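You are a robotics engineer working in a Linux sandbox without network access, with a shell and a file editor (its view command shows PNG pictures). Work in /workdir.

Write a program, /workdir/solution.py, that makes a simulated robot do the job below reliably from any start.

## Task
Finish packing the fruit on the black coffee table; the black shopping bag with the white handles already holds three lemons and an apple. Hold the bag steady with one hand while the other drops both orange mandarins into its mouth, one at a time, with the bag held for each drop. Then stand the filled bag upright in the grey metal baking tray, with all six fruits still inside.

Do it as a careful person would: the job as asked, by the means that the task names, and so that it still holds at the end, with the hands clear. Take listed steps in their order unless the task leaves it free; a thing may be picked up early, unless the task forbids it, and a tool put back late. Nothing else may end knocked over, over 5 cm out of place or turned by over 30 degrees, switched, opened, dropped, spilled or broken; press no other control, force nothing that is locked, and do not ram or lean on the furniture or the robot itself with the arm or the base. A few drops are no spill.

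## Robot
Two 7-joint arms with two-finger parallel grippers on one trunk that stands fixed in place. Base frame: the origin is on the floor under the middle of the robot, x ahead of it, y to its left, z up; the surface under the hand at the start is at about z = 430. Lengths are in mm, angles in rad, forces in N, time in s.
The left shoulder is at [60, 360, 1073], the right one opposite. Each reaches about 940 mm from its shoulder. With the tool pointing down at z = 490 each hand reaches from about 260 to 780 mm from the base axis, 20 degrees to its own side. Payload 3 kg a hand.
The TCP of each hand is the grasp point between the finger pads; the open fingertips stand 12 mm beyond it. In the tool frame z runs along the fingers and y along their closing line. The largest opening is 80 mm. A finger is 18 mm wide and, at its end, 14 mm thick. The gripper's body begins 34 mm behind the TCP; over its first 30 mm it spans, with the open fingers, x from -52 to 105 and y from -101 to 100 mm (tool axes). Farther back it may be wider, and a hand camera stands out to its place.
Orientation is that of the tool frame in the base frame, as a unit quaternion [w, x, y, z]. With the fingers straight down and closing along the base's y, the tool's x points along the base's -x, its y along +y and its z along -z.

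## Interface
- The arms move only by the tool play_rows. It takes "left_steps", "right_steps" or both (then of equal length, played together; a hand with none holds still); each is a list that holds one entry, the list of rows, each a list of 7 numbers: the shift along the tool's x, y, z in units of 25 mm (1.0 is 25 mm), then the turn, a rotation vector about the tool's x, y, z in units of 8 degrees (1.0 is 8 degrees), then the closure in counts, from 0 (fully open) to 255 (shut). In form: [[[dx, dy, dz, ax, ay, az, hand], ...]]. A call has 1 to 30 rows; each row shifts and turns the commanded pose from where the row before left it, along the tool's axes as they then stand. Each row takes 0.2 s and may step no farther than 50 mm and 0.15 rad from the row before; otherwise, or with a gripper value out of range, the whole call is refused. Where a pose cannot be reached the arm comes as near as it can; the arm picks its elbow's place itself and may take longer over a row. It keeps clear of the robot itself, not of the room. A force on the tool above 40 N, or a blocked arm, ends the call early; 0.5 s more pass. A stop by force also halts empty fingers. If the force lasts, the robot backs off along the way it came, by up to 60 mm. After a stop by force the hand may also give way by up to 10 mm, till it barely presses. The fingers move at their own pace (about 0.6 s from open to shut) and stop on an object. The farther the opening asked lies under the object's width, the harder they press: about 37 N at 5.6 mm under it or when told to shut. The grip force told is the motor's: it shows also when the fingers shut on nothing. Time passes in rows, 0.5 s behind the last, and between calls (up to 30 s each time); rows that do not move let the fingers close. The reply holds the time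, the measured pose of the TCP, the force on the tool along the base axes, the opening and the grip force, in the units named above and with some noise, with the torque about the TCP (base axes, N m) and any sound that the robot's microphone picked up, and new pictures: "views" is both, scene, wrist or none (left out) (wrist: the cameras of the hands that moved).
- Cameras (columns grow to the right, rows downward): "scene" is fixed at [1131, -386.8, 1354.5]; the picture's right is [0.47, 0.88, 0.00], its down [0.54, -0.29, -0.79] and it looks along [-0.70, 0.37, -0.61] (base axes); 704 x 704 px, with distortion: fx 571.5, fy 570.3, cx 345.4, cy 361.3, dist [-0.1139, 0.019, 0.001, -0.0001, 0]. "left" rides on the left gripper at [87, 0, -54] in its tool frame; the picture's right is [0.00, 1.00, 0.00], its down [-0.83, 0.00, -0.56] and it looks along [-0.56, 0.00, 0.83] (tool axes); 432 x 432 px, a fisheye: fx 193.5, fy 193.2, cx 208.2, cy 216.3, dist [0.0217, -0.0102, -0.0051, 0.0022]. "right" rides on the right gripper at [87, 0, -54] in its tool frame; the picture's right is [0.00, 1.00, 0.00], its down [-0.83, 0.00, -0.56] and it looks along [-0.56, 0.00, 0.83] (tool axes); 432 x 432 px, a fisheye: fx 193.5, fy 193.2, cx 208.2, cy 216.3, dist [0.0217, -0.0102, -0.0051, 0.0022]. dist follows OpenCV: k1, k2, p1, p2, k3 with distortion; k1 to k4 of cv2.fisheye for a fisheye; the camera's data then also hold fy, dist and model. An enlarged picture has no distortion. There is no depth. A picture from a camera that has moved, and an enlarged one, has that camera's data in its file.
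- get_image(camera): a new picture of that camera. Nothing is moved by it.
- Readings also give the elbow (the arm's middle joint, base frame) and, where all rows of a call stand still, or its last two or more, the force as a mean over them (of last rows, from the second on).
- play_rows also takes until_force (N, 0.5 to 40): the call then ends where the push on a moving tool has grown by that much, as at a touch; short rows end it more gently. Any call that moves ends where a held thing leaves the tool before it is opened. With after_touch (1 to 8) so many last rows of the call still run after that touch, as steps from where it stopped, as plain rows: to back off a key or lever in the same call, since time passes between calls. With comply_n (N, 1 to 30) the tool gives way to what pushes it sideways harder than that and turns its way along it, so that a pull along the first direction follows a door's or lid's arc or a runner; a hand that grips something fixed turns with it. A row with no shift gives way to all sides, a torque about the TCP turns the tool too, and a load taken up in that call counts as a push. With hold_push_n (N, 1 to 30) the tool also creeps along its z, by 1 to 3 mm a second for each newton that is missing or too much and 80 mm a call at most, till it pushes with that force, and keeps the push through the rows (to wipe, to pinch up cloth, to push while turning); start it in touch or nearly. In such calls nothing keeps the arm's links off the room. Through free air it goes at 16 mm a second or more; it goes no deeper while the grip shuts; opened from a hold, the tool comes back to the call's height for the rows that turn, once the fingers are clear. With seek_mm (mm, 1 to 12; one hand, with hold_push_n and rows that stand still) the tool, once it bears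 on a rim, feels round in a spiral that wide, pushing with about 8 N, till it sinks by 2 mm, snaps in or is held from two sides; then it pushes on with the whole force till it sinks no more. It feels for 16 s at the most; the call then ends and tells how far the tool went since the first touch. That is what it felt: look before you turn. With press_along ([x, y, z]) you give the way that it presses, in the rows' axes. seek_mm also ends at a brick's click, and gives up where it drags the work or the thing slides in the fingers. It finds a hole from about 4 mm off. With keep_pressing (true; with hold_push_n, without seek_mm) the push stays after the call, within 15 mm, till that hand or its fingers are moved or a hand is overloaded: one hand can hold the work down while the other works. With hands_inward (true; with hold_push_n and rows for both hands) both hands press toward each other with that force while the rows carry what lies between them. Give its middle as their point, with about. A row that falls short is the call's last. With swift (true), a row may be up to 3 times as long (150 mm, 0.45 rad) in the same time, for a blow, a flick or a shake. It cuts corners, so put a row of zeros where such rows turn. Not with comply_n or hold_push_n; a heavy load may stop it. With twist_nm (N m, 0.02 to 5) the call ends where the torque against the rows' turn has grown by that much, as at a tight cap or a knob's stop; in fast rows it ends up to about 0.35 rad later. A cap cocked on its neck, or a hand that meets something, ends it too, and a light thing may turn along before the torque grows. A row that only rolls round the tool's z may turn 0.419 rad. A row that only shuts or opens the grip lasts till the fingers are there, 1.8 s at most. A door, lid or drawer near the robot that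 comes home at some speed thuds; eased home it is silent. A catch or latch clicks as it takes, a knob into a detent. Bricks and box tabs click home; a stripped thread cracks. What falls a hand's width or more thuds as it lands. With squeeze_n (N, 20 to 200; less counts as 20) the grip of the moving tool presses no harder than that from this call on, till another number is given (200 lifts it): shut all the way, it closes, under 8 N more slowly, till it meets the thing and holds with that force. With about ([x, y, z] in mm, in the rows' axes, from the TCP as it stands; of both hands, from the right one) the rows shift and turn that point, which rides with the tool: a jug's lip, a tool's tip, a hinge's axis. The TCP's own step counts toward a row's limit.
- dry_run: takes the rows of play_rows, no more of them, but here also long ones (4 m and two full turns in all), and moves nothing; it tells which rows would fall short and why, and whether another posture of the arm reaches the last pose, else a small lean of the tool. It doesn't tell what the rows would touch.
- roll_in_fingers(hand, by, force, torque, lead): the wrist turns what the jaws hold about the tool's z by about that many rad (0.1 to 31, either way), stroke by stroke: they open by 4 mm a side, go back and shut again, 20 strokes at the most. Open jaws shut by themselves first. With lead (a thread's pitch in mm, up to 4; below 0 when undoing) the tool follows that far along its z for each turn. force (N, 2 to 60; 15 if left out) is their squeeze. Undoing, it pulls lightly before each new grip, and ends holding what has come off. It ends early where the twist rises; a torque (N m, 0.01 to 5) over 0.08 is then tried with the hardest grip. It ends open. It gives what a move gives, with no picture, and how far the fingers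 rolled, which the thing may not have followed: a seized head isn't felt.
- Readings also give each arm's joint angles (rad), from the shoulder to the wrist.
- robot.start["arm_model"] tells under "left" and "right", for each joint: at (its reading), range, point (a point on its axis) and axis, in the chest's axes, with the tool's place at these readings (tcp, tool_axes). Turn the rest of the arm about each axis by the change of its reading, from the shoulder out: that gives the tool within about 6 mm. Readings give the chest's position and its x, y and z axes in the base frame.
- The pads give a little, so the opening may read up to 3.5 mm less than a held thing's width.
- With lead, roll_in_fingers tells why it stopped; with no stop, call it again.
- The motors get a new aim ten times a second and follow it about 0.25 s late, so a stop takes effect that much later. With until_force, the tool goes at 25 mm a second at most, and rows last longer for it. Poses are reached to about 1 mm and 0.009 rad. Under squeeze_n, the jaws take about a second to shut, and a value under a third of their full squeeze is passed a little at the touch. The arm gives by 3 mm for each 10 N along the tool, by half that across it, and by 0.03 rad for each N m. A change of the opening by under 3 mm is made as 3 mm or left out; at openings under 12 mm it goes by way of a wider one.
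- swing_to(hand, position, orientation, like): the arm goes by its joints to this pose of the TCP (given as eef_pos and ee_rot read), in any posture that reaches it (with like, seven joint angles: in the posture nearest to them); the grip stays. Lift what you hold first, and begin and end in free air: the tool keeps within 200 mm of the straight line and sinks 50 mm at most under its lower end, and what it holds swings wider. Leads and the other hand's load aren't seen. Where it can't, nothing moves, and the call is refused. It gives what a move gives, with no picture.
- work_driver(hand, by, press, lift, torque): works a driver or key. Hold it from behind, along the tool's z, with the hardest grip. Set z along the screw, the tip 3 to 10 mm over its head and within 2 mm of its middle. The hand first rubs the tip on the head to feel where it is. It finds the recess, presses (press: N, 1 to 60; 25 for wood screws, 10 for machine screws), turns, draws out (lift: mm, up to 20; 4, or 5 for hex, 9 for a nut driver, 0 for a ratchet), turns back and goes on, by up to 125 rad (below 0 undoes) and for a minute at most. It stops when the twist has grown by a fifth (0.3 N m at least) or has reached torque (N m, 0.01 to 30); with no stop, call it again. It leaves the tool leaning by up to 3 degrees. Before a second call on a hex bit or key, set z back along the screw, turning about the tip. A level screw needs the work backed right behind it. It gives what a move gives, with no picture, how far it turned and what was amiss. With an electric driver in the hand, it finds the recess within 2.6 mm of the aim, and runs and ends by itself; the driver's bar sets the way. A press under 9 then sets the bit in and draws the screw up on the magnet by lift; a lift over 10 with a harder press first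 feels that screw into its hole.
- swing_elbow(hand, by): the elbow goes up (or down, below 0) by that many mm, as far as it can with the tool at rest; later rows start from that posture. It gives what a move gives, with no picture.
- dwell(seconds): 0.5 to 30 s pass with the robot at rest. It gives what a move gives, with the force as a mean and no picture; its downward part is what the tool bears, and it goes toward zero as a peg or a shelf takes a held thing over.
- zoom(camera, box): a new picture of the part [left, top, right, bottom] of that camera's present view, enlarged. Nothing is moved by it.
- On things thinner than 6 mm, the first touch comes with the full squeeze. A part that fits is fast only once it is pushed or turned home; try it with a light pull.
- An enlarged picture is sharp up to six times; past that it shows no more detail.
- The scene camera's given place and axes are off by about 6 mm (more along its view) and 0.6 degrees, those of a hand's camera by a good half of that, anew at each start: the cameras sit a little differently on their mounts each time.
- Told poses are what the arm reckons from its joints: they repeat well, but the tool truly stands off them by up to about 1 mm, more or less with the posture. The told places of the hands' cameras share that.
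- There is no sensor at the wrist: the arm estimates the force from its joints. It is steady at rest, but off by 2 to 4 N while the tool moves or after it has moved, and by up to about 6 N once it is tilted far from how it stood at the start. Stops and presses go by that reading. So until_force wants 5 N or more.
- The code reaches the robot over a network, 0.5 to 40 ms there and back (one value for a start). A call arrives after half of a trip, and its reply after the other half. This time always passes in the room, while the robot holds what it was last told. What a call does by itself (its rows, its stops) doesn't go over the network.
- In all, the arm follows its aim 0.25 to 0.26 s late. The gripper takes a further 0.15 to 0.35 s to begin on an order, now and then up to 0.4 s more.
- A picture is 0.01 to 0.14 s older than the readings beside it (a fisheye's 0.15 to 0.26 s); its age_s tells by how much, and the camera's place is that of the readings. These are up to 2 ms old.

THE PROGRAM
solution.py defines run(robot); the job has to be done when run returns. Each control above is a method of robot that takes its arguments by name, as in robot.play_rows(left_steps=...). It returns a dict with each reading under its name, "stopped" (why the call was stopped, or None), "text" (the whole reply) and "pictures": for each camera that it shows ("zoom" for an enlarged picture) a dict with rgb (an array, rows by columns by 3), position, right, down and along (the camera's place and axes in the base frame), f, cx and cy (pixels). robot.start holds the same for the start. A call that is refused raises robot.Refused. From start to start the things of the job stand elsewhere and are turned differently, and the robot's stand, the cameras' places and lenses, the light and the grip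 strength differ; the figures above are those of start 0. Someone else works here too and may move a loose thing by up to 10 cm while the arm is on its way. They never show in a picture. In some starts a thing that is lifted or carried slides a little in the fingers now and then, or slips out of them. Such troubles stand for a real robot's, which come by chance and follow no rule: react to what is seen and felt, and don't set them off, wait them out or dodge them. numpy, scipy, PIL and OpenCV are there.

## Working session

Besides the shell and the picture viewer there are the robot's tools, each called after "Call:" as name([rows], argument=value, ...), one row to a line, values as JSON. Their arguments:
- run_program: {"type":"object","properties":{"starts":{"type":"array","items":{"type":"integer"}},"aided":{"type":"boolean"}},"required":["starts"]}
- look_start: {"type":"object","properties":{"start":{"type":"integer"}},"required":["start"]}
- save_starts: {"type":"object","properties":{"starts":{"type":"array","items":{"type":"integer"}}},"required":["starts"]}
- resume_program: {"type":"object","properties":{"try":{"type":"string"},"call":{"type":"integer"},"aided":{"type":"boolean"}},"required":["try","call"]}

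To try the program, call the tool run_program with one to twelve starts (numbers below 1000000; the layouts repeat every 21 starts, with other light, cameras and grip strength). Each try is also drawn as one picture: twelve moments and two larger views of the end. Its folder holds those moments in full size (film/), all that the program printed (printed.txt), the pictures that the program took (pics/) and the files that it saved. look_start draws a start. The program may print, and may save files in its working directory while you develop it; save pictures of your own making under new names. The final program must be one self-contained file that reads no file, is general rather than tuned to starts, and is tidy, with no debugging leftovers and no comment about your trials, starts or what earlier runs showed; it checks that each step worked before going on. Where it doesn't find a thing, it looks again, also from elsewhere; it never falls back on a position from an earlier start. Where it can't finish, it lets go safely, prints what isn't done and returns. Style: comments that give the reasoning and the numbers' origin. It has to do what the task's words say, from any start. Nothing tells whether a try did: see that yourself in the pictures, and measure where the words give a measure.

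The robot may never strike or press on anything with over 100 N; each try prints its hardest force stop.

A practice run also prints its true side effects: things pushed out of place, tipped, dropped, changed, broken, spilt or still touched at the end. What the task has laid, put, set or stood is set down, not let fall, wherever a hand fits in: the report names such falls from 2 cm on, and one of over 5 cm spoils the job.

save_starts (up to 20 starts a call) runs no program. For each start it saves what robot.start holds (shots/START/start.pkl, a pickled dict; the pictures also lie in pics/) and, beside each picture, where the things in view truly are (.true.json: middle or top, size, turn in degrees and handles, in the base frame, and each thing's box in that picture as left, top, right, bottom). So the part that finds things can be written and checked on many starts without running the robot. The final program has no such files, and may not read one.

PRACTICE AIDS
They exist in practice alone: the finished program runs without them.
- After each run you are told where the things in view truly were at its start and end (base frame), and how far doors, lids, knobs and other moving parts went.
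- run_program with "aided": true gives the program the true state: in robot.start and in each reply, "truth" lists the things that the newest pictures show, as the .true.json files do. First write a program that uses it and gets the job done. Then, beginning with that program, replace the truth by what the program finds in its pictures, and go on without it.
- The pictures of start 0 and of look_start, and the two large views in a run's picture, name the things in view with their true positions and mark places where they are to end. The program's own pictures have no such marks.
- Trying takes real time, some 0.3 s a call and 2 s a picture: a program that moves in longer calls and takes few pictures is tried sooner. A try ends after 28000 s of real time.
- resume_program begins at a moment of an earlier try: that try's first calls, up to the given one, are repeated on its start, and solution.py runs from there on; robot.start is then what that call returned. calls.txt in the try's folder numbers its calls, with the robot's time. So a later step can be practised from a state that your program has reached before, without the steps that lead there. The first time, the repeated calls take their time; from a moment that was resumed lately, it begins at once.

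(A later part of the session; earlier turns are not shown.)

```bash
cd /workdir/dev; cat p4_job.py
```

```text
# ---------------------------------------------------------------- moving

SQUEEZE = 20            # the least there is; it carries either load and neither dents nor crumples
TOUCH = 9               # the force reading wanders by up to 4 while the arm moves
# Openings that mean a thing is held: its thickness, less what the pads give.
HELD_WIDTH = {"mandarin": (42, 68), "rim": (1.2, 9), "handle": (-1, 5)}


class Setback(Exception):
    """A step did not work out; the job is taken up again from a fresh look."""


class Body:
    """The robot's controls, in poses instead of rows."""

    def __init__(self, robot):
        self.robot = robot
        self.reading = dict(robot.start)
        self.arms = {hand: Arm(hand, robot.start) for hand in HANDS}
        self.load = dict.fromkeys(HANDS)
        self.way_back = {hand: [] for hand in HANDS}

    def pose(self, hand):
        w, *xyz = self.reading[hand + "_ee_rot"]
        return make_poses(self.reading[hand + "_eef_pos"], Rotation.from_quat([*xyz, w]).as_matrix())

    def joints(self, hand):
        return np.array(self.reading[hand + "_joint angles"], float)

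    def width(self, hand):
        return self.reading[hand + "_gripper_width"]

    def balls(self, hand):
        return self.arms[hand].balls(self.joints(hand), self.width(hand))

    def holding(self, load):
        return [hand for hand in HANDS if self.load[hand] == load]

    def view(self, hand):
        self.reading.update(self.robot.get_image(camera=hand))
        own = self.balls(hand)[:16] + [0, 0, 0, 3]      # fingers and palm
        if self.load[hand] == "mandarin":
            own = np.vstack([own, [*self.pose(hand)[:, 3], FRUIT_RADIUS + 8]])
        return View(self.reading["pictures"][hand], np.vstack([own, self.balls(OTHER[hand]) + [0, 0, 0, 8]]))

    def views(self):
        return [self.view(hand) for hand in HANDS]

    def rows(self, hand, steps):
        rows, before = [], self.pose(hand)
        for step in steps:
            shift = before[:, :3].T @ (step[:, 3] - before[:, 3])
            twist = rotation_vector(before[:, :3].T @ step[:, :3])
            rows.append([*map(float, shift / 25), *map(float, np.degrees(twist) / 8), 255 * bool(self.load[hand])])
            before = step
        return [rows]

    def follow(self, paths, length=35, angle=0.12, **options):
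        """Move hands together through poses, by so many mm and rad a row. Gives why it stopped, if it did."""
        hands = list(paths)
        steps = subdivide(np.array([[self.pose(hand), *paths[hand]] for hand in hands]), length, angle)
        for part in np.array_split(steps, -(-steps.shape[1] // 30), axis=1):
            rows = {hand + "_steps": self.rows(hand, own) for hand, own in zip(hands, part)}
            self.reading.update(self.robot.play_rows(**rows, **options))
            if self.reading["stopped"]:
                return self.reading["stopped"]
            for hand, own in zip(hands, part):
                if np.linalg.norm(self.pose(hand)[:, 3] - own[-1, :, 3]) > 8:
                    return f"the {hand} hand fell short"
        return None

    def move(self, paths, length=35, angle=0.12, **options):
        """Follow paths and make sure that the hands arrived with what they held."""
        stopped = self.follow(paths, length, angle, **options)
        self.check_grips()
        if stopped:
            raise Setback(stopped)

    def enter(self, hand, plan):
        """Swing to the top of a planned path and go down to its first stop."""
        top, first = plan.path[:2]
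        *xyz, w = Rotation.from_matrix(top[:, :3]).as_quat().tolist()
        self.reading.update(self.robot.swing_to(hand=hand, position=top[:, 3].tolist(), orientation=[w, *xyz],
                                                like=plan.top.tolist()))
        self.check_grips()
        if self.reading["stopped"]:
            raise Setback(self.reading["stopped"])
        if top[2, 3] > first[2, 3]:
            self.way_back[hand] = [top]
            self.move({hand: [first]})

    def approach(self, grips):
        """Bring hands from their hover poses to grips, slowly enough to stop at a touch."""
        for hand, grip in grips.items():
            self.way_back[hand] = list(descents(backed_off(grip, HOVER))[::-1])
        self.move({hand: [backed_off(grip, HOVER * 0.7)] for hand, grip in grips.items()}, 20)
        self.move({hand: [grip] for hand, grip in grips.items()}, 5, until_force=TOUCH)

    def retreat(self, hands):
        """Go back the way the hands came: along the fingers first, or they would hook a handle."""
        paths = {hand: self.way_back[hand] for hand in hands if self.way_back[hand]}
        if len({len(path) for path in paths.values()}) > 1:
            for hand in paths:
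                self.retreat([hand])
        elif paths:
            stopped = self.follow(paths, 25)
            if not stopped:
                self.way_back.update({hand: [] for hand in paths})
            self.check_grips()
            if stopped:
                raise Setback(stopped)

    def set_grip(self, hands, load):
        """Shut hands on a load, or open them with None."""
        self.load.update(dict.fromkeys(hands, load))
        rows = {hand + "_steps": [[[0] * 6 + [255 * bool(load)]] * 4] for hand in hands}
        self.reading.update(self.robot.play_rows(**rows, squeeze_n=SQUEEZE))
        if load:
            self.check_grips()

    def lost(self):
        """The hands that are shut without their load between the fingers."""
        return [hand for hand, load in self.load.items()
                if load and not HELD_WIDTH[load][0] < self.width(hand) < HELD_WIDTH[load][1]]

    def check_grips(self):
        for hand in self.lost():
            raise Setback(f"the {hand} hand does not hold the {self.load[hand]}")


# ---------------------------------------------------------------- the job

LOOK_SPINS = np.radians([0, -45, 45, -90, 90, 180])
LEVEL = np.radians(3)       # the cameras' errors fake a lean up to this; on the tray's rim it is more
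TOP = [0, 0, BAR_HEIGHT]


class Job:
    def __init__(self, robot):
        self.body = Body(robot)
        self.room = Room()
        self.way_round = 0.0            # evidence so far that room.bag is the right way round
        self.inside = FRUIT_AT_START    # fruit in the bag, as last counted
        self.wanted = FRUIT_AT_END      # less, once a fruit has been searched for in vain
        self.dropper = None
        self.rings = {}
        self.pattern = None             # the fruit in the bag, as the hands at the handles last saw it standing
        # The place along the bars at which the bag hangs upright: first guessed between their middle and its own.
        self.balance = HANDLE_SHIFT / 2
        self.left_upright = False       # whether the bag was seen upright as the hands last let go of it

    def room_for(self, hand):
        return self.room._replace(other_arm=self.body.balls(OTHER[hand]))

    def plan(self, planner, hand, *arguments):
        return planner(self.body.arms[hand], self.body.joints(hand), self.room_for(hand), *arguments)

    def act(self, planner, hand, *arguments):
        """Plan an action and go to its first stop. Gives its last pose."""
        plan = self.plan(planner, hand, *arguments)
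        if plan is None:
            self.park(hand)     # a swing that is blocked from here may be free from there
            plan = self.plan(planner, hand, *arguments)
        if plan is None:
            raise Setback(f"the {hand} arm has no free way")
        self.body.enter(hand, plan)
        return plan.path[-1]

    def bag_hand(self):
        """The hand on the bag's side."""
        return "right" if self.room.bag and self.room.bag.foot[1] < 0 else "left"

    # ---- looking

    def look_from(self, hand, eye, spins=LOOK_SPINS):
        """The view from about a place, in a list that is empty if the hand cannot go there."""
        plan = self.plan(plan_look, hand, np.array(eye, float), spins)
        if plan is None:
            return []
        self.body.enter(hand, plan)
        view = self.body.view(hand)
        self.body.retreat([hand])
        return [view]

    def park(self, *hands):
        """Go to the places high over the hands' own sides, which overlook the table."""
        # The first hand gets a second turn, in case the other one was in its way.
        for hand in hands + hands[:-1]:
            plan = self.plan(plan_look, hand, np.array([520, 290 * SIDE[hand], 1100.0]), [0.0])
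            if plan and np.abs(plan.top - self.body.joints(hand)).max() > 0.1:
                self.body.enter(hand, plan)

    def looks(self):
        """More and more views of the table: from both sides first, then from further places."""
        free = [hand for hand in HANDS if self.body.load[hand] != "rim"]
        self.park(*free)
        views = [self.body.view(hand) for hand in free]
        yield views
        # Between them these places see the table on all sides of the bag, wherever it stands.
        for x, y in ((620, 0), (380, 0), (700, 250), (700, -250), (330, 450), (330, -450), (620, 500), (620, -500)):
            hand = max(free, key=lambda hand: SIDE[hand] * (y or -SIDE[self.bag_hand()]))
            views += self.look_from(hand, [x, y, 1000])
            self.park(hand)
            yield views

    def note_bag(self, bag, views, at_handles=False):
        """Take over a sighting of the bag, keeping count of which way round it stands."""
        # Only the tray's rim can make it lean, and only two hands near the handles see a lean truly.
        if bag.lean < LEVEL or not (at_handles and self.near_tray(bag, 20)):
            bag = upright(views, bag)
            # Its height is then that of its ground, which is known better than it is seen.
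            bag = Placed([*bag.foot[:2], TABLE_Z + TRAY_FLOOR * self.near_tray(bag, 0), bag.yaw, 0, 0])
        if self.room.bag and np.cos(bag.yaw - self.room.bag.yaw) < 0:
            bag = other_way_round(bag)
        self.way_round += rim_evidence(views, bag) - rim_evidence(views, other_way_round(bag))
        if self.way_round < 0:
            bag, self.way_round = other_way_round(bag), -self.way_round
        self.room = self.room._replace(bag=bag)

    def interpret(self, views):
        """Find all the things in some views. Gives what is missing, or None."""
        if self.stands_in_tray():
            # The bag now hides the tray, and both have been seen better from near by.
            self.room = self.room._replace(mandarins=find_mandarins(views, *self.room[:2]))
            return "a mandarin" if self.fruit_known() < self.wanted else None
        if not self.body.holding("rim"):
            fit = find_bag(views, self.room)
            if not good(fit, 14):
                return "the bag"
            self.note_bag(fit.placed, views)
        if not self.room.table:
            self.room = self.room._replace(table=find_table(views, self.room.bag))
        table, bag, tray, clutter = self.room[:4]
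        fit = find_tray(views, self.room)
        # From afar a faint tray will do at first: it is measured from near by before it is used.
        if good(fit, 20) or (not tray and fit.share >= 0.6):
            if not tray or np.linalg.norm((fit.placed.foot - tray.foot)[:2]) > 15:
                tray, clutter = fit.placed, find_clutter(views, table, bag, fit.placed)
        if not tray:
            return "the tray"
        self.room = Room(table, bag, tray, clutter, find_mandarins(views, table, bag))
        return "a mandarin" if self.fruit_known() < self.wanted else None

    def fruit_known(self):
        return self.inside + len(self.room.mandarins) + len(self.body.holding("mandarin"))

    def survey(self):
        """Look over the table till everything is found. Gives the views."""
        for views in self.looks():
            missing = self.interpret(views)
            if not missing:
                return views
        if missing != "a mandarin":
            raise Setback(f"cannot find {missing}")
        self.wanted = self.fruit_known()
        return views

    def see_bag(self, limit, must_show=True):
        """Look at the handles with both hands; the bag must still be where it was, within a limit."""
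        views = self.body.views()
        fit, before = find_bag(views, self.room), self.room.bag
        bag = fit.placed if np.cos(fit.placed.yaw - before.yaw) > 0 else other_way_round(fit.placed)
        elsewhere = np.linalg.norm((bag.to_base(TOP) - before.to_base(TOP))[:2]) > limit
        # So near by, shade hides a part of the handles from the fit.
        faint = fit.share < 0.5 or fit.visible < 6
        if (elsewhere or faint) and (must_show or good(fit, 14)):
            raise Setback("the bag is no longer where it was")
        return bag, views

    def release(self):
        """Let go of the standing bag. Hands that leave the handles stop to see whether it leans."""
        hands = self.body.holding("rim") + self.body.holding("handle")
        if not hands:
            return
        hovers = {hand: backed_off(self.body.pose(hand), HOVER) for hand in hands}
        self.body.way_back.update({hand: list(descents(hovers[hand])[::-1]) for hand in hands})
        self.body.set_grip(hands, None)
        if len(hands) == 2:
            self.left_upright = False
            self.body.move({hand: [hovers[hand]] for hand in hands}, 25)
            self.note_bag(*self.see_bag(60), at_handles=True)
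            self.left_upright = self.room.bag.lean < LEVEL
        self.body.retreat(hands)

    # ---- mandarins

    def pick(self, hand, mandarin):
        grip = self.act(plan_pick, hand, mandarin)
        seen = self.see_mandarin(hand, mandarin, 25)
        self.body.approach({hand: moved(grip, seen - mandarin)})
        self.see_mandarin(hand, seen, 13)       # the open fingers leave it 12 on either side
        self.body.set_grip([hand], "mandarin")
        self.room = self.room.without(seen)
        self.body.retreat([hand])

    def see_mandarin(self, hand, expected, limit):
        seen = centre_fruit(self.body.view(hand), expected)
        if seen is None or np.linalg.norm(seen - expected) > limit:
            raise Setback("the mandarin is no longer where it was")
        return seen

    def put_down(self, hand, for_other_hand=True):
        """Set the held mandarin on a free place of the table, where the other hand reaches it too."""
        room, arms = self.room, self.body.arms
        places = level(FRUIT_Z - TABLE_Z)[::8, ::8].reshape(-1, 3)
        space = np.min([-room.table.outside(places, TABLE_HALF), room.bag.outside(places, BAG_HALF) - 20,
                        room.tray.outside(places, TRAY_HALF), room.clutter_distance(places) - 40,
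                        *(np.linalg.norm(places - other, axis=1) - 50 for other in room.mandarins)], 0)
        reach = np.max([np.linalg.norm((places - arms[user].shoulder)[:, :2], axis=1)
                        for user in (HANDS if for_other_hand else [hand])], 0)
        cost = crowding(space, 35, 90) + crowding(-reach, -670, -590)
        holder = self.holder_balls(hand) if for_other_hand else None
        for index in cheapest(cost)[:12]:
            # Held at the tilt that it was picked with, it comes to lie on its flat side and stays.
            plan = self.plan(plan_pick, hand, places[index], self.body.pose(hand)[2, :3])
            if plan and (not for_other_hand or self.can_pick(OTHER[hand], places[index], holder)):
                break
        else:
            raise Setback("there is no free place for the mandarin")
        self.body.enter(hand, plan)
        self.body.way_back[hand] = list(plan.path[-2::-1])
        self.body.move({hand: [moved(plan.path[-1], [0, 0, 15])]}, 20)
        self.body.follow({hand: [moved(plan.path[-1], [0, 0, -2])]}, 1.5, until_force=6)
        self.body.set_grip([hand], None)
        self.room = room._replace(mandarins=[*room.mandarins, places[index]])
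        self.body.retreat([hand])

    def best_hold(self, holder):
        """The hold, on either long wall, that is easiest together with the other hand's drop."""
        arms, dropper = self.body.arms, OTHER[holder]
        best = np.inf, None
        for hold in filter(None, (self.plan(plan_hold, holder, wall) for wall in (-1, 1))):
            room = self.room._replace(other_arm=arms[holder].balls(hold.bottom))
            drop = plan_drop(arms[dropper], self.body.joints(dropper), room)
            if drop and hold.cost + drop.cost < best[0]:
                best = hold.cost + drop.cost, hold
        if not best[1]:
            raise Setback("one hand cannot hold the bag while the other reaches its mouth")
        return best[1]

    def holder_balls(self, holder):
        """The holding arm, as it holds the bag or is going to."""
        if self.body.load[holder] == "rim":
            return self.body.balls(holder)
        return self.body.arms[holder].balls(self.best_hold(holder).bottom)

    def can_pick(self, hand, mandarin, other_arm):
        room = self.room._replace(other_arm=other_arm)
        return plan_pick(self.body.arms[hand], self.body.joints(hand), room, mandarin) is not None

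    def bring_within_reach(self):
        """Let the holding hand first move any mandarin that the dropping hand cannot get at."""
        holder = OTHER[self.dropper]
        holding = self.holder_balls(holder)
        for mandarin in self.room.mandarins:
            if not self.can_pick(self.dropper, mandarin, holding):
                self.release()
                self.park(self.dropper)
                self.pick(holder, mandarin)
                self.put_down(holder)

    def hold(self, hand):
        plan = self.best_hold(hand)
        self.body.enter(hand, plan)
        # From here the fingers may hide the handles. They leave the wall 38 a side, and stop at a touch.
        self.see_bag(30, must_show=False)
        self.body.approach({hand: plan.path[-1]})
        _, views = self.see_bag(30)
        self.body.set_grip([hand], "rim")
        self.inside = max(count_fruit(views[HANDS.index(hand)], self.room.bag), self.inside)

    def drop(self, hand):
        """Let the mandarin fall into the held bag; the holding hand's camera sees it arrive."""
        self.body.approach({hand: self.act(plan_drop, hand)})
        self.body.set_grip([hand], None)
        self.body.retreat([hand])
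        before, self.inside = self.inside, count_fruit(self.body.view(OTHER[hand]), self.room.bag)
        if self.inside <= before:
            raise Setback("the mandarin does not show in the bag")

    def pack(self):
        self.dropper = dropper = self.dropper or OTHER[self.bag_hand()]
        holder = OTHER[dropper]
        if self.body.load[holder] == "mandarin":
            self.put_down(holder)
        self.bring_within_reach()
        if not self.body.load[holder]:
            self.hold(holder)
        shoulder = self.body.arms[dropper].shoulder
        while self.room.mandarins or self.body.load[dropper]:
            if not self.body.load[dropper]:
                self.pick(dropper, max(self.room.mandarins, key=lambda place: np.linalg.norm(place - shoulder)))
            self.drop(dropper)
        self.release()

    # ---- the bag

    def measure_tray(self):
        """Fit the tray from near by: from straight above, or from all sides if the bag stands on it."""
        tray, bag = self.room.tray, self.room.bag
        yaw = wrap(tray.yaw, np.pi)
        if self.near_tray(bag, 0):
            spots = [([x, y, 470], LOOK_SPINS) for x, y in ((0, 270), (230, 0), (0, -270), (-230, 0))]
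        else:
            spots = [([0, 0, 350], [yaw + spin]) for spin in (0, np.pi)]    # both ways round, so that errors cancel
        views = []
        for spot, spins in spots:
            eye = tray.to_base(spot)
            hand = "left" if eye[1] > 0 else "right"
            self.park(OTHER[hand])
            views += self.look_from(hand, eye, spins)
        for views in itertools.chain([views] if views else [], self.looks()):
            fit = find_tray(views, self.room)
            if good(fit, 20):
                self.room = self.room._replace(tray=fit.placed)
                if np.linalg.norm((fit.placed.foot - tray.foot)[:2]) < 40:
                    return
                self.room = self.room._replace(clutter=find_clutter(views, *self.room[:3]))
                raise Setback("the tray is no longer where it was")
        raise Setback("cannot find the tray")

    def near_tray(self, bag, margin):
        """Whether the bag's foot lies over a part of the tray, give or take a margin."""
        tray = self.room.tray
        return bool(tray) and tray.outside(bag.to_base(np.vstack(outline(BAG_HALF, 0))), TRAY_HALF).min() < margin

    def take_handles(self, rings):
        """From the hover poses, where both bars show best: aim anew, and close the rings round them."""
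        planned_yaw = self.room.bag.yaw
        bag, views = self.see_bag(20)
        self.note_bag(bag, views, at_handles=True)
        if np.cos(self.room.bag.yaw - planned_yaw) < 0:
            raise Setback("the bag stands the other way round")
        self.rings, self.pattern = rings, fruit_pattern(views, self.room.bag)
        self.body.approach({hand: ring_poses(rings[hand], [self.room.bag], [0])[0] for hand in HANDS})
        if self.note_standing() > 15:
            raise Setback("the bag is no longer where it was")
        self.body.set_grip(HANDS, "handle")

    def move_bag(self, places, parts):
        """Take the bag through some places, at 50 mm/s: then it hardly swings and its fruit lies still."""
        self.body.move({hand: ring_poses(ring, places, parts) for hand, ring in self.rings.items()}, 10, 0.035)
        self.room = self.room._replace(bag=places[-1])

    def set_down(self):
        """Lower the hands till the bag stands, with the bars loose in their rings."""
        bag = self.room.bag
        ground = TABLE_Z + TRAY_FLOOR * self.near_tray(bag, 0)
        paths = {}
        for hand in HANDS:
            bar_z = backed_off(self.body.pose(hand), RING_DEPTH)[2, 3]
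            paths[hand] = [moved(self.body.pose(hand), [0, 0, min(ground + BAR_HEIGHT - bar_z, 0)])]
        # Only a force means that it stands; a call also ends where the load leaves the hands.
        if "force" not in (self.body.follow(paths, 3, until_force=12) or "force"):
            self.body.follow(paths, 3, until_force=12)
        self.room = self.room._replace(bag=Placed([*bag.foot[:2], ground, bag.yaw, 0, 0]))

    def track_fruit(self):
        """Shut fingers cannot tell whether they hold a bar, but the fruit shows whether the bag has come along."""
        views = self.body.views()
        drift = fruit_drift(self.pattern, views, self.room.bag)
        # The same fruit, partly hidden by a handle, matches by two thirds or more. In the rings the bag sinks
        # by 6. With one handle out it tilts by 5 deg, which shifts its foot by 30.
        if drift.match < 0.35 or drift.z < -18 or abs(drift.y) > 18:
            raise Setback("the bag is not where the hands are")
        return drift, views

    def note_standing(self):
        """Take over how the standing bag has slid along its bars and turned under the hands. Gives the slide."""
        (_, slide, _, _, spin), views = self.track_fruit()
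        self.room = self.room._replace(bag=Placed(self.room.bag.shifted(slide).pose + [0, 0, 0, spin, 0, 0]))
        self.pattern = fruit_pattern(views, self.room.bag)
        self.rings = {hand: ring._replace(along=ring.along - slide + ring.side * HANDLE_Y * spin)
                      for hand, ring in self.rings.items()}
        return abs(slide)

    def hop(self, goal, part):
        """Lift the bag just clear of the tray's rim and set it down at a goal near by. Gives by how much it missed."""
        self.move_bag([Placed(place.pose + [0, 0, 28, 0, 0, 0]) for place in (self.room.bag, goal)], [part, part])
        self.track_fruit()
        self.set_down()
        return self.note_standing()

    def find_balance(self):
        """Lift the bag and set it down again, till it stays where it was.

        Hanging askew, it lands with its foot shifted; as it rights itself, the bars slide through the
        rings until these are over its weight. Else it might land on the tray's rim.
        """
        for _ in range(3):
            if self.hop(self.room.bag, 0) < 5:
                break
        self.balance = np.mean([ring.along for ring in self.rings.values()])

    def stand_in_tray(self):
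        self.measure_tray()
        self.park(*HANDS)
        goal = Placed([*self.room.tray.foot[:2], TABLE_Z + TRAY_FLOOR, self.room.tray.yaw, 0, 0])
        joints = {hand: self.body.joints(hand) for hand in HANDS}
        carry = plan_carry(self.body.arms, joints, self.room, goal, self.balance)
        if carry is None:
            raise Setback("the arms cannot carry the bag to the tray")
        for hand in (self.bag_hand(), OTHER[self.bag_hand()]):
            self.body.enter(hand, carry.plans[hand])
        self.take_handles(carry.rings)
        if not self.near_tray(self.room.bag, 0):
            self.find_balance()
        _, way = plan_way(self.room, self.room.bag, carry.end)
        if not way:
            raise Setback("the bag has no free way")
        parts = np.linspace(0, 1, len(way))
        for stretch in (slice(0, 1), slice(1, 6), slice(6, None)):
            self.move_bag(way[stretch], parts[stretch])
            self.track_fruit()
        self.set_down()
        miss = self.note_standing()
        # The tray's floor leaves the bag 15 a side, and the places of both are known to about 4.
        for _ in range(2):
            if miss > 7:
                miss = self.hop(carry.end, 1)
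        self.release()

    def look_into_bag(self, views):
        """Count the fruit from straight above, which also shows the bag's place best."""
        hand = self.bag_hand()
        above = self.look_from(hand, self.room.bag.to_base([0, 0, BAR_HEIGHT + 130]))
        self.park(hand)
        fit = find_bag(views + above, self.room)
        if good(fit, 14) and not self.stands_in_tray():
            self.note_bag(fit.placed, views + above)
        if above:
            self.inside = count_fruit(above[0], self.room.bag)
        if self.inside < self.wanted:
            raise Setback("a fruit does not show in the bag")

    def stands_in_tray(self):
        """Whether the bag was left upright inside the tray's rim. Had the tray been moved, the bag would lean."""
        corners = np.vstack(outline(BAG_HALF, 0, 1))
        return self.left_upright and self.room.tray.outside(self.room.bag.to_base(corners), TRAY_HALF).max() < 0

    def recover(self):
        """Bring the hands back up after a setback; a good grip on the standing bag or a fruit is kept."""
        if self.body.holding("handle"):
            self.set_down()
            self.release()
        if self.body.lost():
            self.body.set_grip(self.body.lost(), None)
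        self.body.retreat([hand for hand in HANDS if self.body.load[hand] != "rim"])

    def advance(self):
        """Look at how things stand and do the next part. Gives whether there was nothing left to do."""
        self.recover()
        views = self.survey()
        if self.room.mandarins or self.body.holding("mandarin"):
            self.pack()
        elif self.body.holding("rim"):
            self.release()
        else:
            self.look_into_bag(views)
            if self.stands_in_tray():
                return True
            self.stand_in_tray()
        return False

    def let_go(self):
        """End with empty hands, clear of everything; one step's failing does not hold up the next."""
        steps = [self.recover, *(partial(self.put_down, hand, False) for hand in self.body.holding("mandarin")),
                 self.release, partial(self.park, *HANDS)]
        for step in steps:
            try:
                step()
            except (Setback, self.body.robot.Refused) as setback:
                print("While letting go:", setback)


def run(robot):
    job = Job(robot)
    standing = False
    # Three rounds do it when all goes well: pack, carry, check.
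    for _ in range(12):
        try:
            standing = job.advance()
        except (Setback, robot.Refused) as setback:
            print("Setback:", setback)
        if standing:
            break
    else:
        job.let_go()
        print("Not done: the bag has not been seen to stand upright in the tray.")
    if job.room.mandarins:
        print(f"Not done: {len(job.room.mandarins)} of the mandarins still lie on the table.")
    elif job.inside < FRUIT_AT_END:
        print(f"Not confirmed: {job.inside} of the {FRUIT_AT_END} fruits show in the bag; one may hide another.")
    elif standing:
        print("Done: the bag stands in the tray with all its fruit.")
```

```bash
cd /workdir/dev; cat p2_see.py
```

```text
# ---------------------------------------------------------------- seeing

class View:
    """A fisheye picture of a hand camera, and which of its pixels the robot itself leaves free."""

    def __init__(self, picture, hiding_balls):
        self.eye = np.array(picture["position"], float)
        self.axes = np.array([picture[name] for name in ("right", "down", "along")], float)
        self.focal = np.array([picture["f"], picture["fy"]])
        self.centre = np.array([picture["cx"], picture["cy"]])
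        self.lens = np.array(picture["dist"], float)
        red, green, blue = cv2.split(cv2.GaussianBlur(picture["rgb"].astype(np.float32), (0, 0), 0.6))
        # Ratios and logarithms ignore the exposure; the offsets keep the grain of black from counting.
        self.maps = {
            "white": np.log(np.maximum(1.5 * blue - 0.5 * red, 0) + 30),    # wood counts as dark
            "dark": -2 * np.log((red + green + blue) / 3 + 10),
            "warm": np.clip((red - blue) / (red + blue + 30) * 6 - 0.7, 0, 1),  # fruit and wood are 1
            "pale": (blue > 0.7 * red) & (blue > 110),
        }
        height, width = red.shape
        self.free = np.zeros((height, width), np.uint8)
        cv2.circle(self.free, (width // 2, height // 2), width // 2 - 3, 1, -1)
        angles = np.linspace(0, 2 * np.pi, 12, endpoint=False)
        for *middle, radius in hiding_balls:
            if (middle - self.eye) @ self.axes[2] > 0:
                circle = np.c_[np.cos(angles), np.sin(angles)] @ self.across(middle)
                self.cover(self.free, middle + radius * circle)

    def across(self, point):
        """Two directions at right angles to the line of sight to a point."""
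        return np.linalg.svd([point - self.eye])[2][1:]

    def project(self, points):
        local = (points - self.eye) @ self.axes.T
        radius = np.hypot(local[..., 0], local[..., 1]) + 1e-9
        angle = np.arctan2(radius, local[..., 2])
        # The lens formula holds within the picture only, which ends at about 1.1 rad.
        bent = angle * np.polyval(np.r_[self.lens[::-1], 1], np.minimum(angle, 1.3) ** 2)
        return (self.centre + self.focal * local[..., :2] * (bent / radius)[..., None]).astype(np.float32)

    def cover(self, mask, points):
        """Clear the mask over the outline of a convex body."""
        cv2.fillConvexPoly(mask, cv2.convexHull(self.project(points).astype(np.int32)), 0)

    def sample(self, name, points, bag=None):
        """A measure at a 2-d array of points; nan where the robot, or the bag if given, hides them."""
        free = self.free.copy()
        for part in BAG_PARTS if bag else ():
            self.cover(free, bag.to_base(part))
        image = np.where(free > 0, self.maps[name], np.nan).astype(np.float32)
        return cv2.remap(image, self.project(points), None, cv2.INTER_LINEAR, borderValue=np.nan)


class Placed:
    """A thing's pose: x, y and z of the middle of its foot, its turn, and its lean about x and y."""

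    def __init__(self, pose):
        self.pose = np.array(pose, float)
        self.foot, self.yaw, self.lean = self.pose[:3], self.pose[3], np.hypot(*self.pose[4:])
        self.frame = rotation([*self.pose[4:], 0]) @ turn("z", self.yaw)

    def to_base(self, points):
        return np.asarray(points) @ self.frame.T + self.foot

    def to_own(self, points):
        return (points - self.foot) @ self.frame

    def shifted(self, along_x):
        return Placed([*self.to_base([along_x, 0, 0]), *self.pose[3:]])

    def reversed(self):
        return Placed(self.pose + [0, 0, 0, np.pi, 0, 0])

    def outside(self, points, half):
        """How far points lie outside a rectangle about the foot, seen from above (inside: below 0)."""
        beyond = np.abs(self.to_own(points)[..., :2]) - half
        return np.linalg.norm(np.maximum(beyond, 0), axis=-1) + np.minimum(beyond.max(-1), 0)


def wire(*lines):
    """Middles and directions of the pieces of some polylines."""
    lines = [np.array(line, float) for line in lines]
    return (np.vstack([(line[1:] + line[:-1]) / 2 for line in lines]),
            np.vstack([unit(np.diff(line, axis=0)) for line in lines]))


def outline(half, height, pieces=8, corner=0.0):
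    """The sides of a level rectangle as polylines, anticlockwise, stopping short of its corners."""
    x, y = half
    sides = [np.linspace((x, corner - y, height), (x, y - corner, height), pieces + 1),
             np.linspace((x - corner, y, height), (corner - x, y, height), pieces + 1)]
    return sides + [side * [-1, -1, 1] for side in sides]


ARCHES = [np.array([(HANDLE_SHIFT + u, side * HANDLE_Y, z) for u, z in
                    [(-u, z) for u, z in ARCH] + [(0, BAR_HEIGHT)] + ARCH[::-1]]) for side in (-1, 1)]
HANDLE_WIRE = wire(*ARCHES)
TRAY_WIRE = wire(*outline(TRAY_RIM, TRAY_RIM_HEIGHT, 10, 16))
# Convex parts that hide what lies behind the bag, grown by what its pose may be off.
BAG_PARTS = [np.vstack(outline(BAG_HALF + 4, 0) + outline(BAG_HALF + 4, BAG_HEIGHT + 3))] + [
    np.vstack([arch + 11 * way for way in np.vstack([np.eye(3), -np.eye(3)])]) for arch in ARCHES]

CELL = 4.0
# Ground plan of all that the hands can reach.
GRID = np.stack(np.meshgrid(np.arange(120, 1080, CELL), np.arange(-720, 720, CELL), indexing="ij"), -1)


def level(height):
    """The ground plan's points at a height over the table."""
    return np.dstack([GRID, np.full(GRID.shape[:2], TABLE_Z + height)])


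def disc(radius, hole=-1):
    span = np.arange(-int(radius / CELL), int(radius / CELL) + 1) * CELL
    distance = np.hypot(*np.meshgrid(span, span))
    return ((distance <= radius) & (distance > hole)).astype(np.uint8)


def mean_of_seen(stack, unseen):
    seen = np.isfinite(stack)
    return np.where(seen.any(0), np.nansum(stack, 0) / np.maximum(seen.sum(0), 1), unseen)


def search(plans, points, allowed=True):
    """The few level poses at which a model's points, each on its own ground plan, gather the most."""
    margin = int(np.abs(points[:, :2]).max() * 1.5 / CELL)
    padded = [np.pad(plan.astype(np.float32), margin) for plan in plans]
    rows, columns = GRID.shape[:2]
    found = []
    for yaw in np.radians(np.arange(-90, 90, 3)):
        cells = np.round(points @ turn("z", yaw).T / CELL).astype(int) + margin
        score = allowed * sum(plan[i:i + rows, j:j + columns] for (i, j, _), plan in zip(cells, padded))
        best = np.unravel_index(score.argmax(), score.shape)
        found.append((score[best], [*GRID[best], TABLE_Z, yaw, 0, 0]))
    poses = []
    for _, pose in sorted(found, reverse=True):
        if all(np.hypot(pose[0] - other[0], pose[1] - other[1]) > 25 for other in poses):
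            poses.append(pose)
    return [Placed(pose) for pose in poses[:4]]


def search_wire(views, name, points, width, room):
    """Poses on the table at which a wire model lies on lines that are thinner than twice `width`."""
    heights = np.round(points[:, 2] / 5) * 5
    lines = {}
    for height in set(heights):
        stack = []
        for view in views:
            plan = view.sample(name, level(height), room.bag)
            thin = cv2.morphologyEx(np.nan_to_num(plan, nan=-20), cv2.MORPH_TOPHAT, disc(width))
            stack.append(np.where(np.isfinite(plan), np.minimum(thin, 0.8), np.nan))
        lines[height] = cv2.GaussianBlur(mean_of_seen(np.array(stack), 0.0), (0, 0), 0.8)
    on_table = room.table.outside(level(0), TABLE_HALF) < -40 if room.table else True
    return search([lines[height] for height in heights], points, on_table)


Fit = namedtuple("Fit", "placed share visible")


def fit_wire(views, name, model, half_width, guess, spread, bag=None, lone=0.0):
    """Move a wire model onto the middles of the lines that it shows as; `spread` ties it to the guess.

    A line's first edge alone counts as if a second one had `lone` times its strength. Gives the
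    pose, the share of the model's visible pieces that met a line, and their number.
    """
    points, directions = model
    placed = guess
    for reach in (12, 7, 5, 5):
        span = np.arange(-reach - half_width - 2, reach + half_width + 3)
        middles = placed.to_base(points)
        normals, lines, weights = [], [], []
        for view in views:
            normal = unit(np.cross(middles - view.eye, directions @ placed.frame.T))
            profile = view.sample(name, middles[:, None] + span[:, None] * normal[:, None], bag)
            slope = profile[:, 4:] - profile[:, :-4]
            # A line needs both its edges: a rise before its middle and a fall behind it.
            rise, fall = np.maximum(slope[:, :-2 * half_width], 0), np.maximum(-slope[:, 2 * half_width:], 0)
            lines.append(np.sqrt(rise * np.maximum(fall, lone * rise)))
            normals.append(normal)
            weights.append(250 / np.maximum(np.linalg.norm(middles - view.eye, axis=1), 200))
        seen = np.isfinite(np.array(lines)[..., reach])
        normals, lines = np.array(normals), np.nan_to_num(lines)
        offsets, strengths = lines.argmax(-1) - reach, lines.max(-1) * seen
        weights = np.array(weights) ** 2 * np.minimum(strengths / 0.3, 1)

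        def residuals(pose):
            misses = (normals * (Placed(pose).to_base(points) - middles)).sum(-1) - offsets
            return np.r_[(weights * np.arcsinh(misses / 2)).ravel(), (pose - guess.pose) / spread]

        placed = Placed(least_squares(residuals, placed.pose, x_scale=spread, max_nfev=15).x)
    met = (strengths > 0.08) & (np.abs(offsets) < reach)
    visible = seen.any(0).sum()
    return Fit(placed, met.any(0).sum() / max(visible, 1), visible)


def good(fit, least_visible):
    """Chance lines meet up to two thirds of a model's pieces; the real thing meets nearly all."""
    return fit.share >= 0.8 and fit.visible >= least_visible


def best_fit(fits):
    return max(fits, key=lambda fit: fit.share ** 3 * fit.visible)


def fit_bag(views, guess, lean_spread=0.15):
    spread = [60, 60, 15, 0.3, lean_spread, lean_spread]
    return fit_wire(views, "white", HANDLE_WIRE, int(HANDLE_RADIUS), guess, spread)


def find_bag(views, room):
    """The best fit of the bag's white handles. It may be the wrong way round: see rim_evidence."""
    guesses = search_wire(views, "white", HANDLE_WIRE[0] - [HANDLE_SHIFT, 0, 0], 16, room._replace(bag=None))
    guesses = [guess.shifted(-HANDLE_SHIFT) for guess in guesses]
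    fits = [fit_bag(views, guess) for guess in ([room.bag] if room.bag else []) + guesses]
    # Only a good fit overrules the first one, which is at the last known place if there is one.
    return best_fit(fits[:1] + [fit for fit in fits if good(fit, 10)])


def upright(views, bag):
    """The pose fitted anew as an upright one, with the handles in the same place."""
    top = bag.to_base([0, 0, BAR_HEIGHT])
    return fit_bag(views, Placed([top[0], top[1], top[2] - BAR_HEIGHT, bag.yaw, 0, 0]), 1e-4).placed


def other_way_round(bag):
    """The other pose of the bag that has its handles in the same place."""
    return bag.shifted(2 * HANDLE_SHIFT).reversed()


def rim_evidence(views, bag):
    """How clearly the rims of both long walls show as edges where this pose puts them."""
    evidence = 0
    for view, rim in itertools.product(views, outline(BAG_HALF - 3, BAG_HEIGHT, 24, 28)[::2]):
        across = np.outer(np.arange(-7, 8), [1, 0, 0])
        profile = mean_of_seen(view.sample("dark", bag.to_base(rim[:, None] + across)), np.nan)
        bend = np.abs(profile[6:] + profile[:-6] - 2 * profile[3:-3]).max()
        # Grain alone bends the profile by about 0.02, a rim by 0.2 or more; a hidden one is undecided.
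        evidence += np.log(np.clip(np.nan_to_num(bend, nan=0.06), 0.02, 0.2))
    return evidence


def fit_tray(views, guess, bag):
    level_guess = Placed([*guess.foot[:2], TABLE_Z, guess.yaw, 0, 0])
    # The height is left free by what a camera may be off along its view. The band's inner edge,
    # against the bright metal, counts alone too: its outer one may be lost against the table.
    return fit_wire(views, "dark", TRAY_WIRE, 4, level_guess, [30, 30, 6, 0.3, 1e-4, 1e-4], bag, 0.3)


def find_tray(views, room):
    """The best fit of the dark band of the tray's rim; its long side lies along its y."""
    guesses = ([room.tray] if room.tray else []) + search_wire(views, "dark", TRAY_WIRE[0], 12, room)
    return best_fit(fit_tray(views, guess, room.bag) for guess in guesses)


def find_table(views, bag):
    """The table top: a rectangle of its size with wooden floor just outside it and none inside."""
    wood = mean_of_seen(np.array([view.sample("warm", level(0), bag) for view in views]), 0.5) - 0.5
    outer, inner = (wire(*outline(TABLE_HALF + band, 0))[0] for band in (12, -12))
    return search([wood] * len(outer) + [-wood] * len(inner), np.vstack([outer, inner]))[0]


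def find_clutter(views, table, bag, tray):
    """Distance plan to pale things on the table. A lamp's glare is pale from one place only."""
    plans = np.array([view.sample("pale", level(CLUTTER_HEIGHT - 35), bag) for view in views])
    pale = (np.nansum(plans, 0) > 1.5) & (mean_of_seen(plans, 0) > 0.7)
    pale &= (table.outside(level(0), TABLE_HALF) < 30) & (tray.outside(level(0), TRAY_HALF) > 0)
    pale = cv2.morphologyEx(pale.astype(np.uint8), cv2.MORPH_CLOSE, disc(12))
    pale = cv2.morphologyEx(pale, cv2.MORPH_OPEN, disc(20))
    return np.minimum(cv2.distanceTransform(1 - pale, cv2.DIST_L2, 5), 100) * CELL


def centre_fruit(view, guess, bag=None):
    """The middle of the mandarin near a guess, or None unless a patch of its size shows whole."""
    span = np.arange(-48, 49, 1.5)
    flat = np.stack(np.meshgrid(span, span), -1)
    radius = np.linalg.norm(flat, axis=-1)
    middle = np.array(guess, float)
    for _ in range(6):
        across = view.across(middle)
        patch = view.sample("warm", middle + flat @ across, bag)
        blob = (patch > 0.5) & (radius < 36)
        if not blob.any():
            return None
        # On a steep line of sight its known height says how far away it is; on a flat one, the guess.
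        sight = middle + flat[blob].mean(0) @ across - view.eye
        weighted = sight * [1, 1, 5]
        middle = view.eye + sight * (weighted @ (guess - view.eye)) / (weighted @ sight)
    whole = np.isfinite(patch[radius < 27]).mean() > 0.9
    filled = mean_of_seen(patch[radius < 24], 0) > 0.75
    # A strip of floor runs on through the ring; a second mandarin fills a fifth of it at most.
    alone = mean_of_seen(patch[(radius > 38) & (radius < 46)], 1) < 0.22
    if not (whole and filled and alone):
        return None
    narrow, wide = np.sqrt(np.linalg.eigvalsh(np.cov(flat[blob].T)))
    return np.array([*middle[:2], FRUIT_Z]) if wide < 1.5 * narrow else None    # from the side, 60 by 48


def find_mandarins(views, table, bag):
    """Middles of the warm, round patches on the table, each from the nearest view that shows it whole."""
    inner, ring = (kernel / kernel.sum() for kernel in (disc(20), disc(68, 48)))
    on_table = table.outside(level(0), TABLE_HALF) < -10
    sightings = []
    for view in views:
        plan = np.nan_to_num(view.sample("warm", level(FRUIT_Z - TABLE_Z), bag))
        score = (cv2.filter2D(plan, -1, inner) - cv2.filter2D(plan, -1, ring)) * on_table
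        while score.max() > 0.45:
            peak = GRID[np.unravel_index(score.argmax(), score.shape)]
            score[np.linalg.norm(GRID - peak, axis=-1) < 45] = 0
            middle = centre_fruit(view, [*peak, FRUIT_Z], bag)
            if middle is not None and table.outside(middle, TABLE_HALF) < -15:
                sightings.append((np.linalg.norm(middle - view.eye), middle))
    found = []
    for _, middle in sorted(sightings, key=lambda sighting: sighting[0]):
        if all(np.linalg.norm(middle - other) > 40 for other in found):
            found.append(middle)
    return found


FINE = 2.0      # mm a cell on the plans of the bag's floor


def floor_plan(view, bag, margin=-4, name="warm"):
    """A measure over the bag's floor and a margin round it, at the height of the fruit's middles."""
    spans = [np.arange(-half - margin, half + margin + 1, FINE) for half in BAG_HALF]
    floor = np.stack(np.meshgrid(*spans, FRUIT_RADIUS, indexing="ij"), -1)[:, :, 0]
    return np.nan_to_num(view.sample(name, bag.to_base(floor)))


def count_fruit(view, bag):
    """How many warm patches of a fruit's size show on the bag's floor."""
    # The black walls catch a faint glow from the fruit, so the colour has to be a strong one.
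    warm = floor_plan(view, bag, 8) > 0.7
    if not warm.any():
        return 0
    # A lamp's glare leaves bright holes in the patches; the gaps between fruits are dark ones.
    dark = floor_plan(view, bag, 8, "dark")
    holes = cv2.morphologyEx(warm.astype(np.uint8), cv2.MORPH_CLOSE, np.ones((9, 9))) > 0
    fruit = np.pad(warm | (holes & (dark < np.median(dark[warm]))), 1).astype(np.uint8)
    # Each fruit is taken away with the largest circle that fits it. Half a mandarin still holds a
    # circle of radius 12; a lemon's tips, which are left over, do not.
    for count in range(FRUIT_AT_END):
        _, radius, _, middle = cv2.minMaxLoc(cv2.distanceTransform(fruit, cv2.DIST_L2, 5))
        if radius * FINE < 12:
            return count
        cv2.circle(fruit, middle, int(radius + 7 / FINE), 0, -1)
    return FRUIT_AT_END


def fruit_pattern(views, bag, margin=-4):
    return np.dstack([floor_plan(view, bag, margin) for view in views])


Drift = namedtuple("Drift", "match x y z spin")


def fruit_drift(pattern, views, bag, reach=60):
    """How far, in the bag's axes, the fruit has strayed from an earlier pattern of the same cameras.

    The black bag hardly shows, and the handles are too near to the hands that hold them. But the fruit
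    lies still in the bag, and cameras whose errors stay the same follow it to about 2 mm.
    """
    found = []
    for z, spin in itertools.product(range(-30, 11, 5), np.radians(range(-5, 6))):
        wider = fruit_pattern(views, Placed(bag.pose + [0, 0, z, spin, 0, 0]), reach - 4)
        _, match, _, (y, x) = cv2.minMaxLoc(cv2.matchTemplate(wider, pattern, cv2.TM_CCOEFF_NORMED))
        found.append(Drift(match, x * FINE - reach, y * FINE - reach, z, spin))
    return max(found)
```

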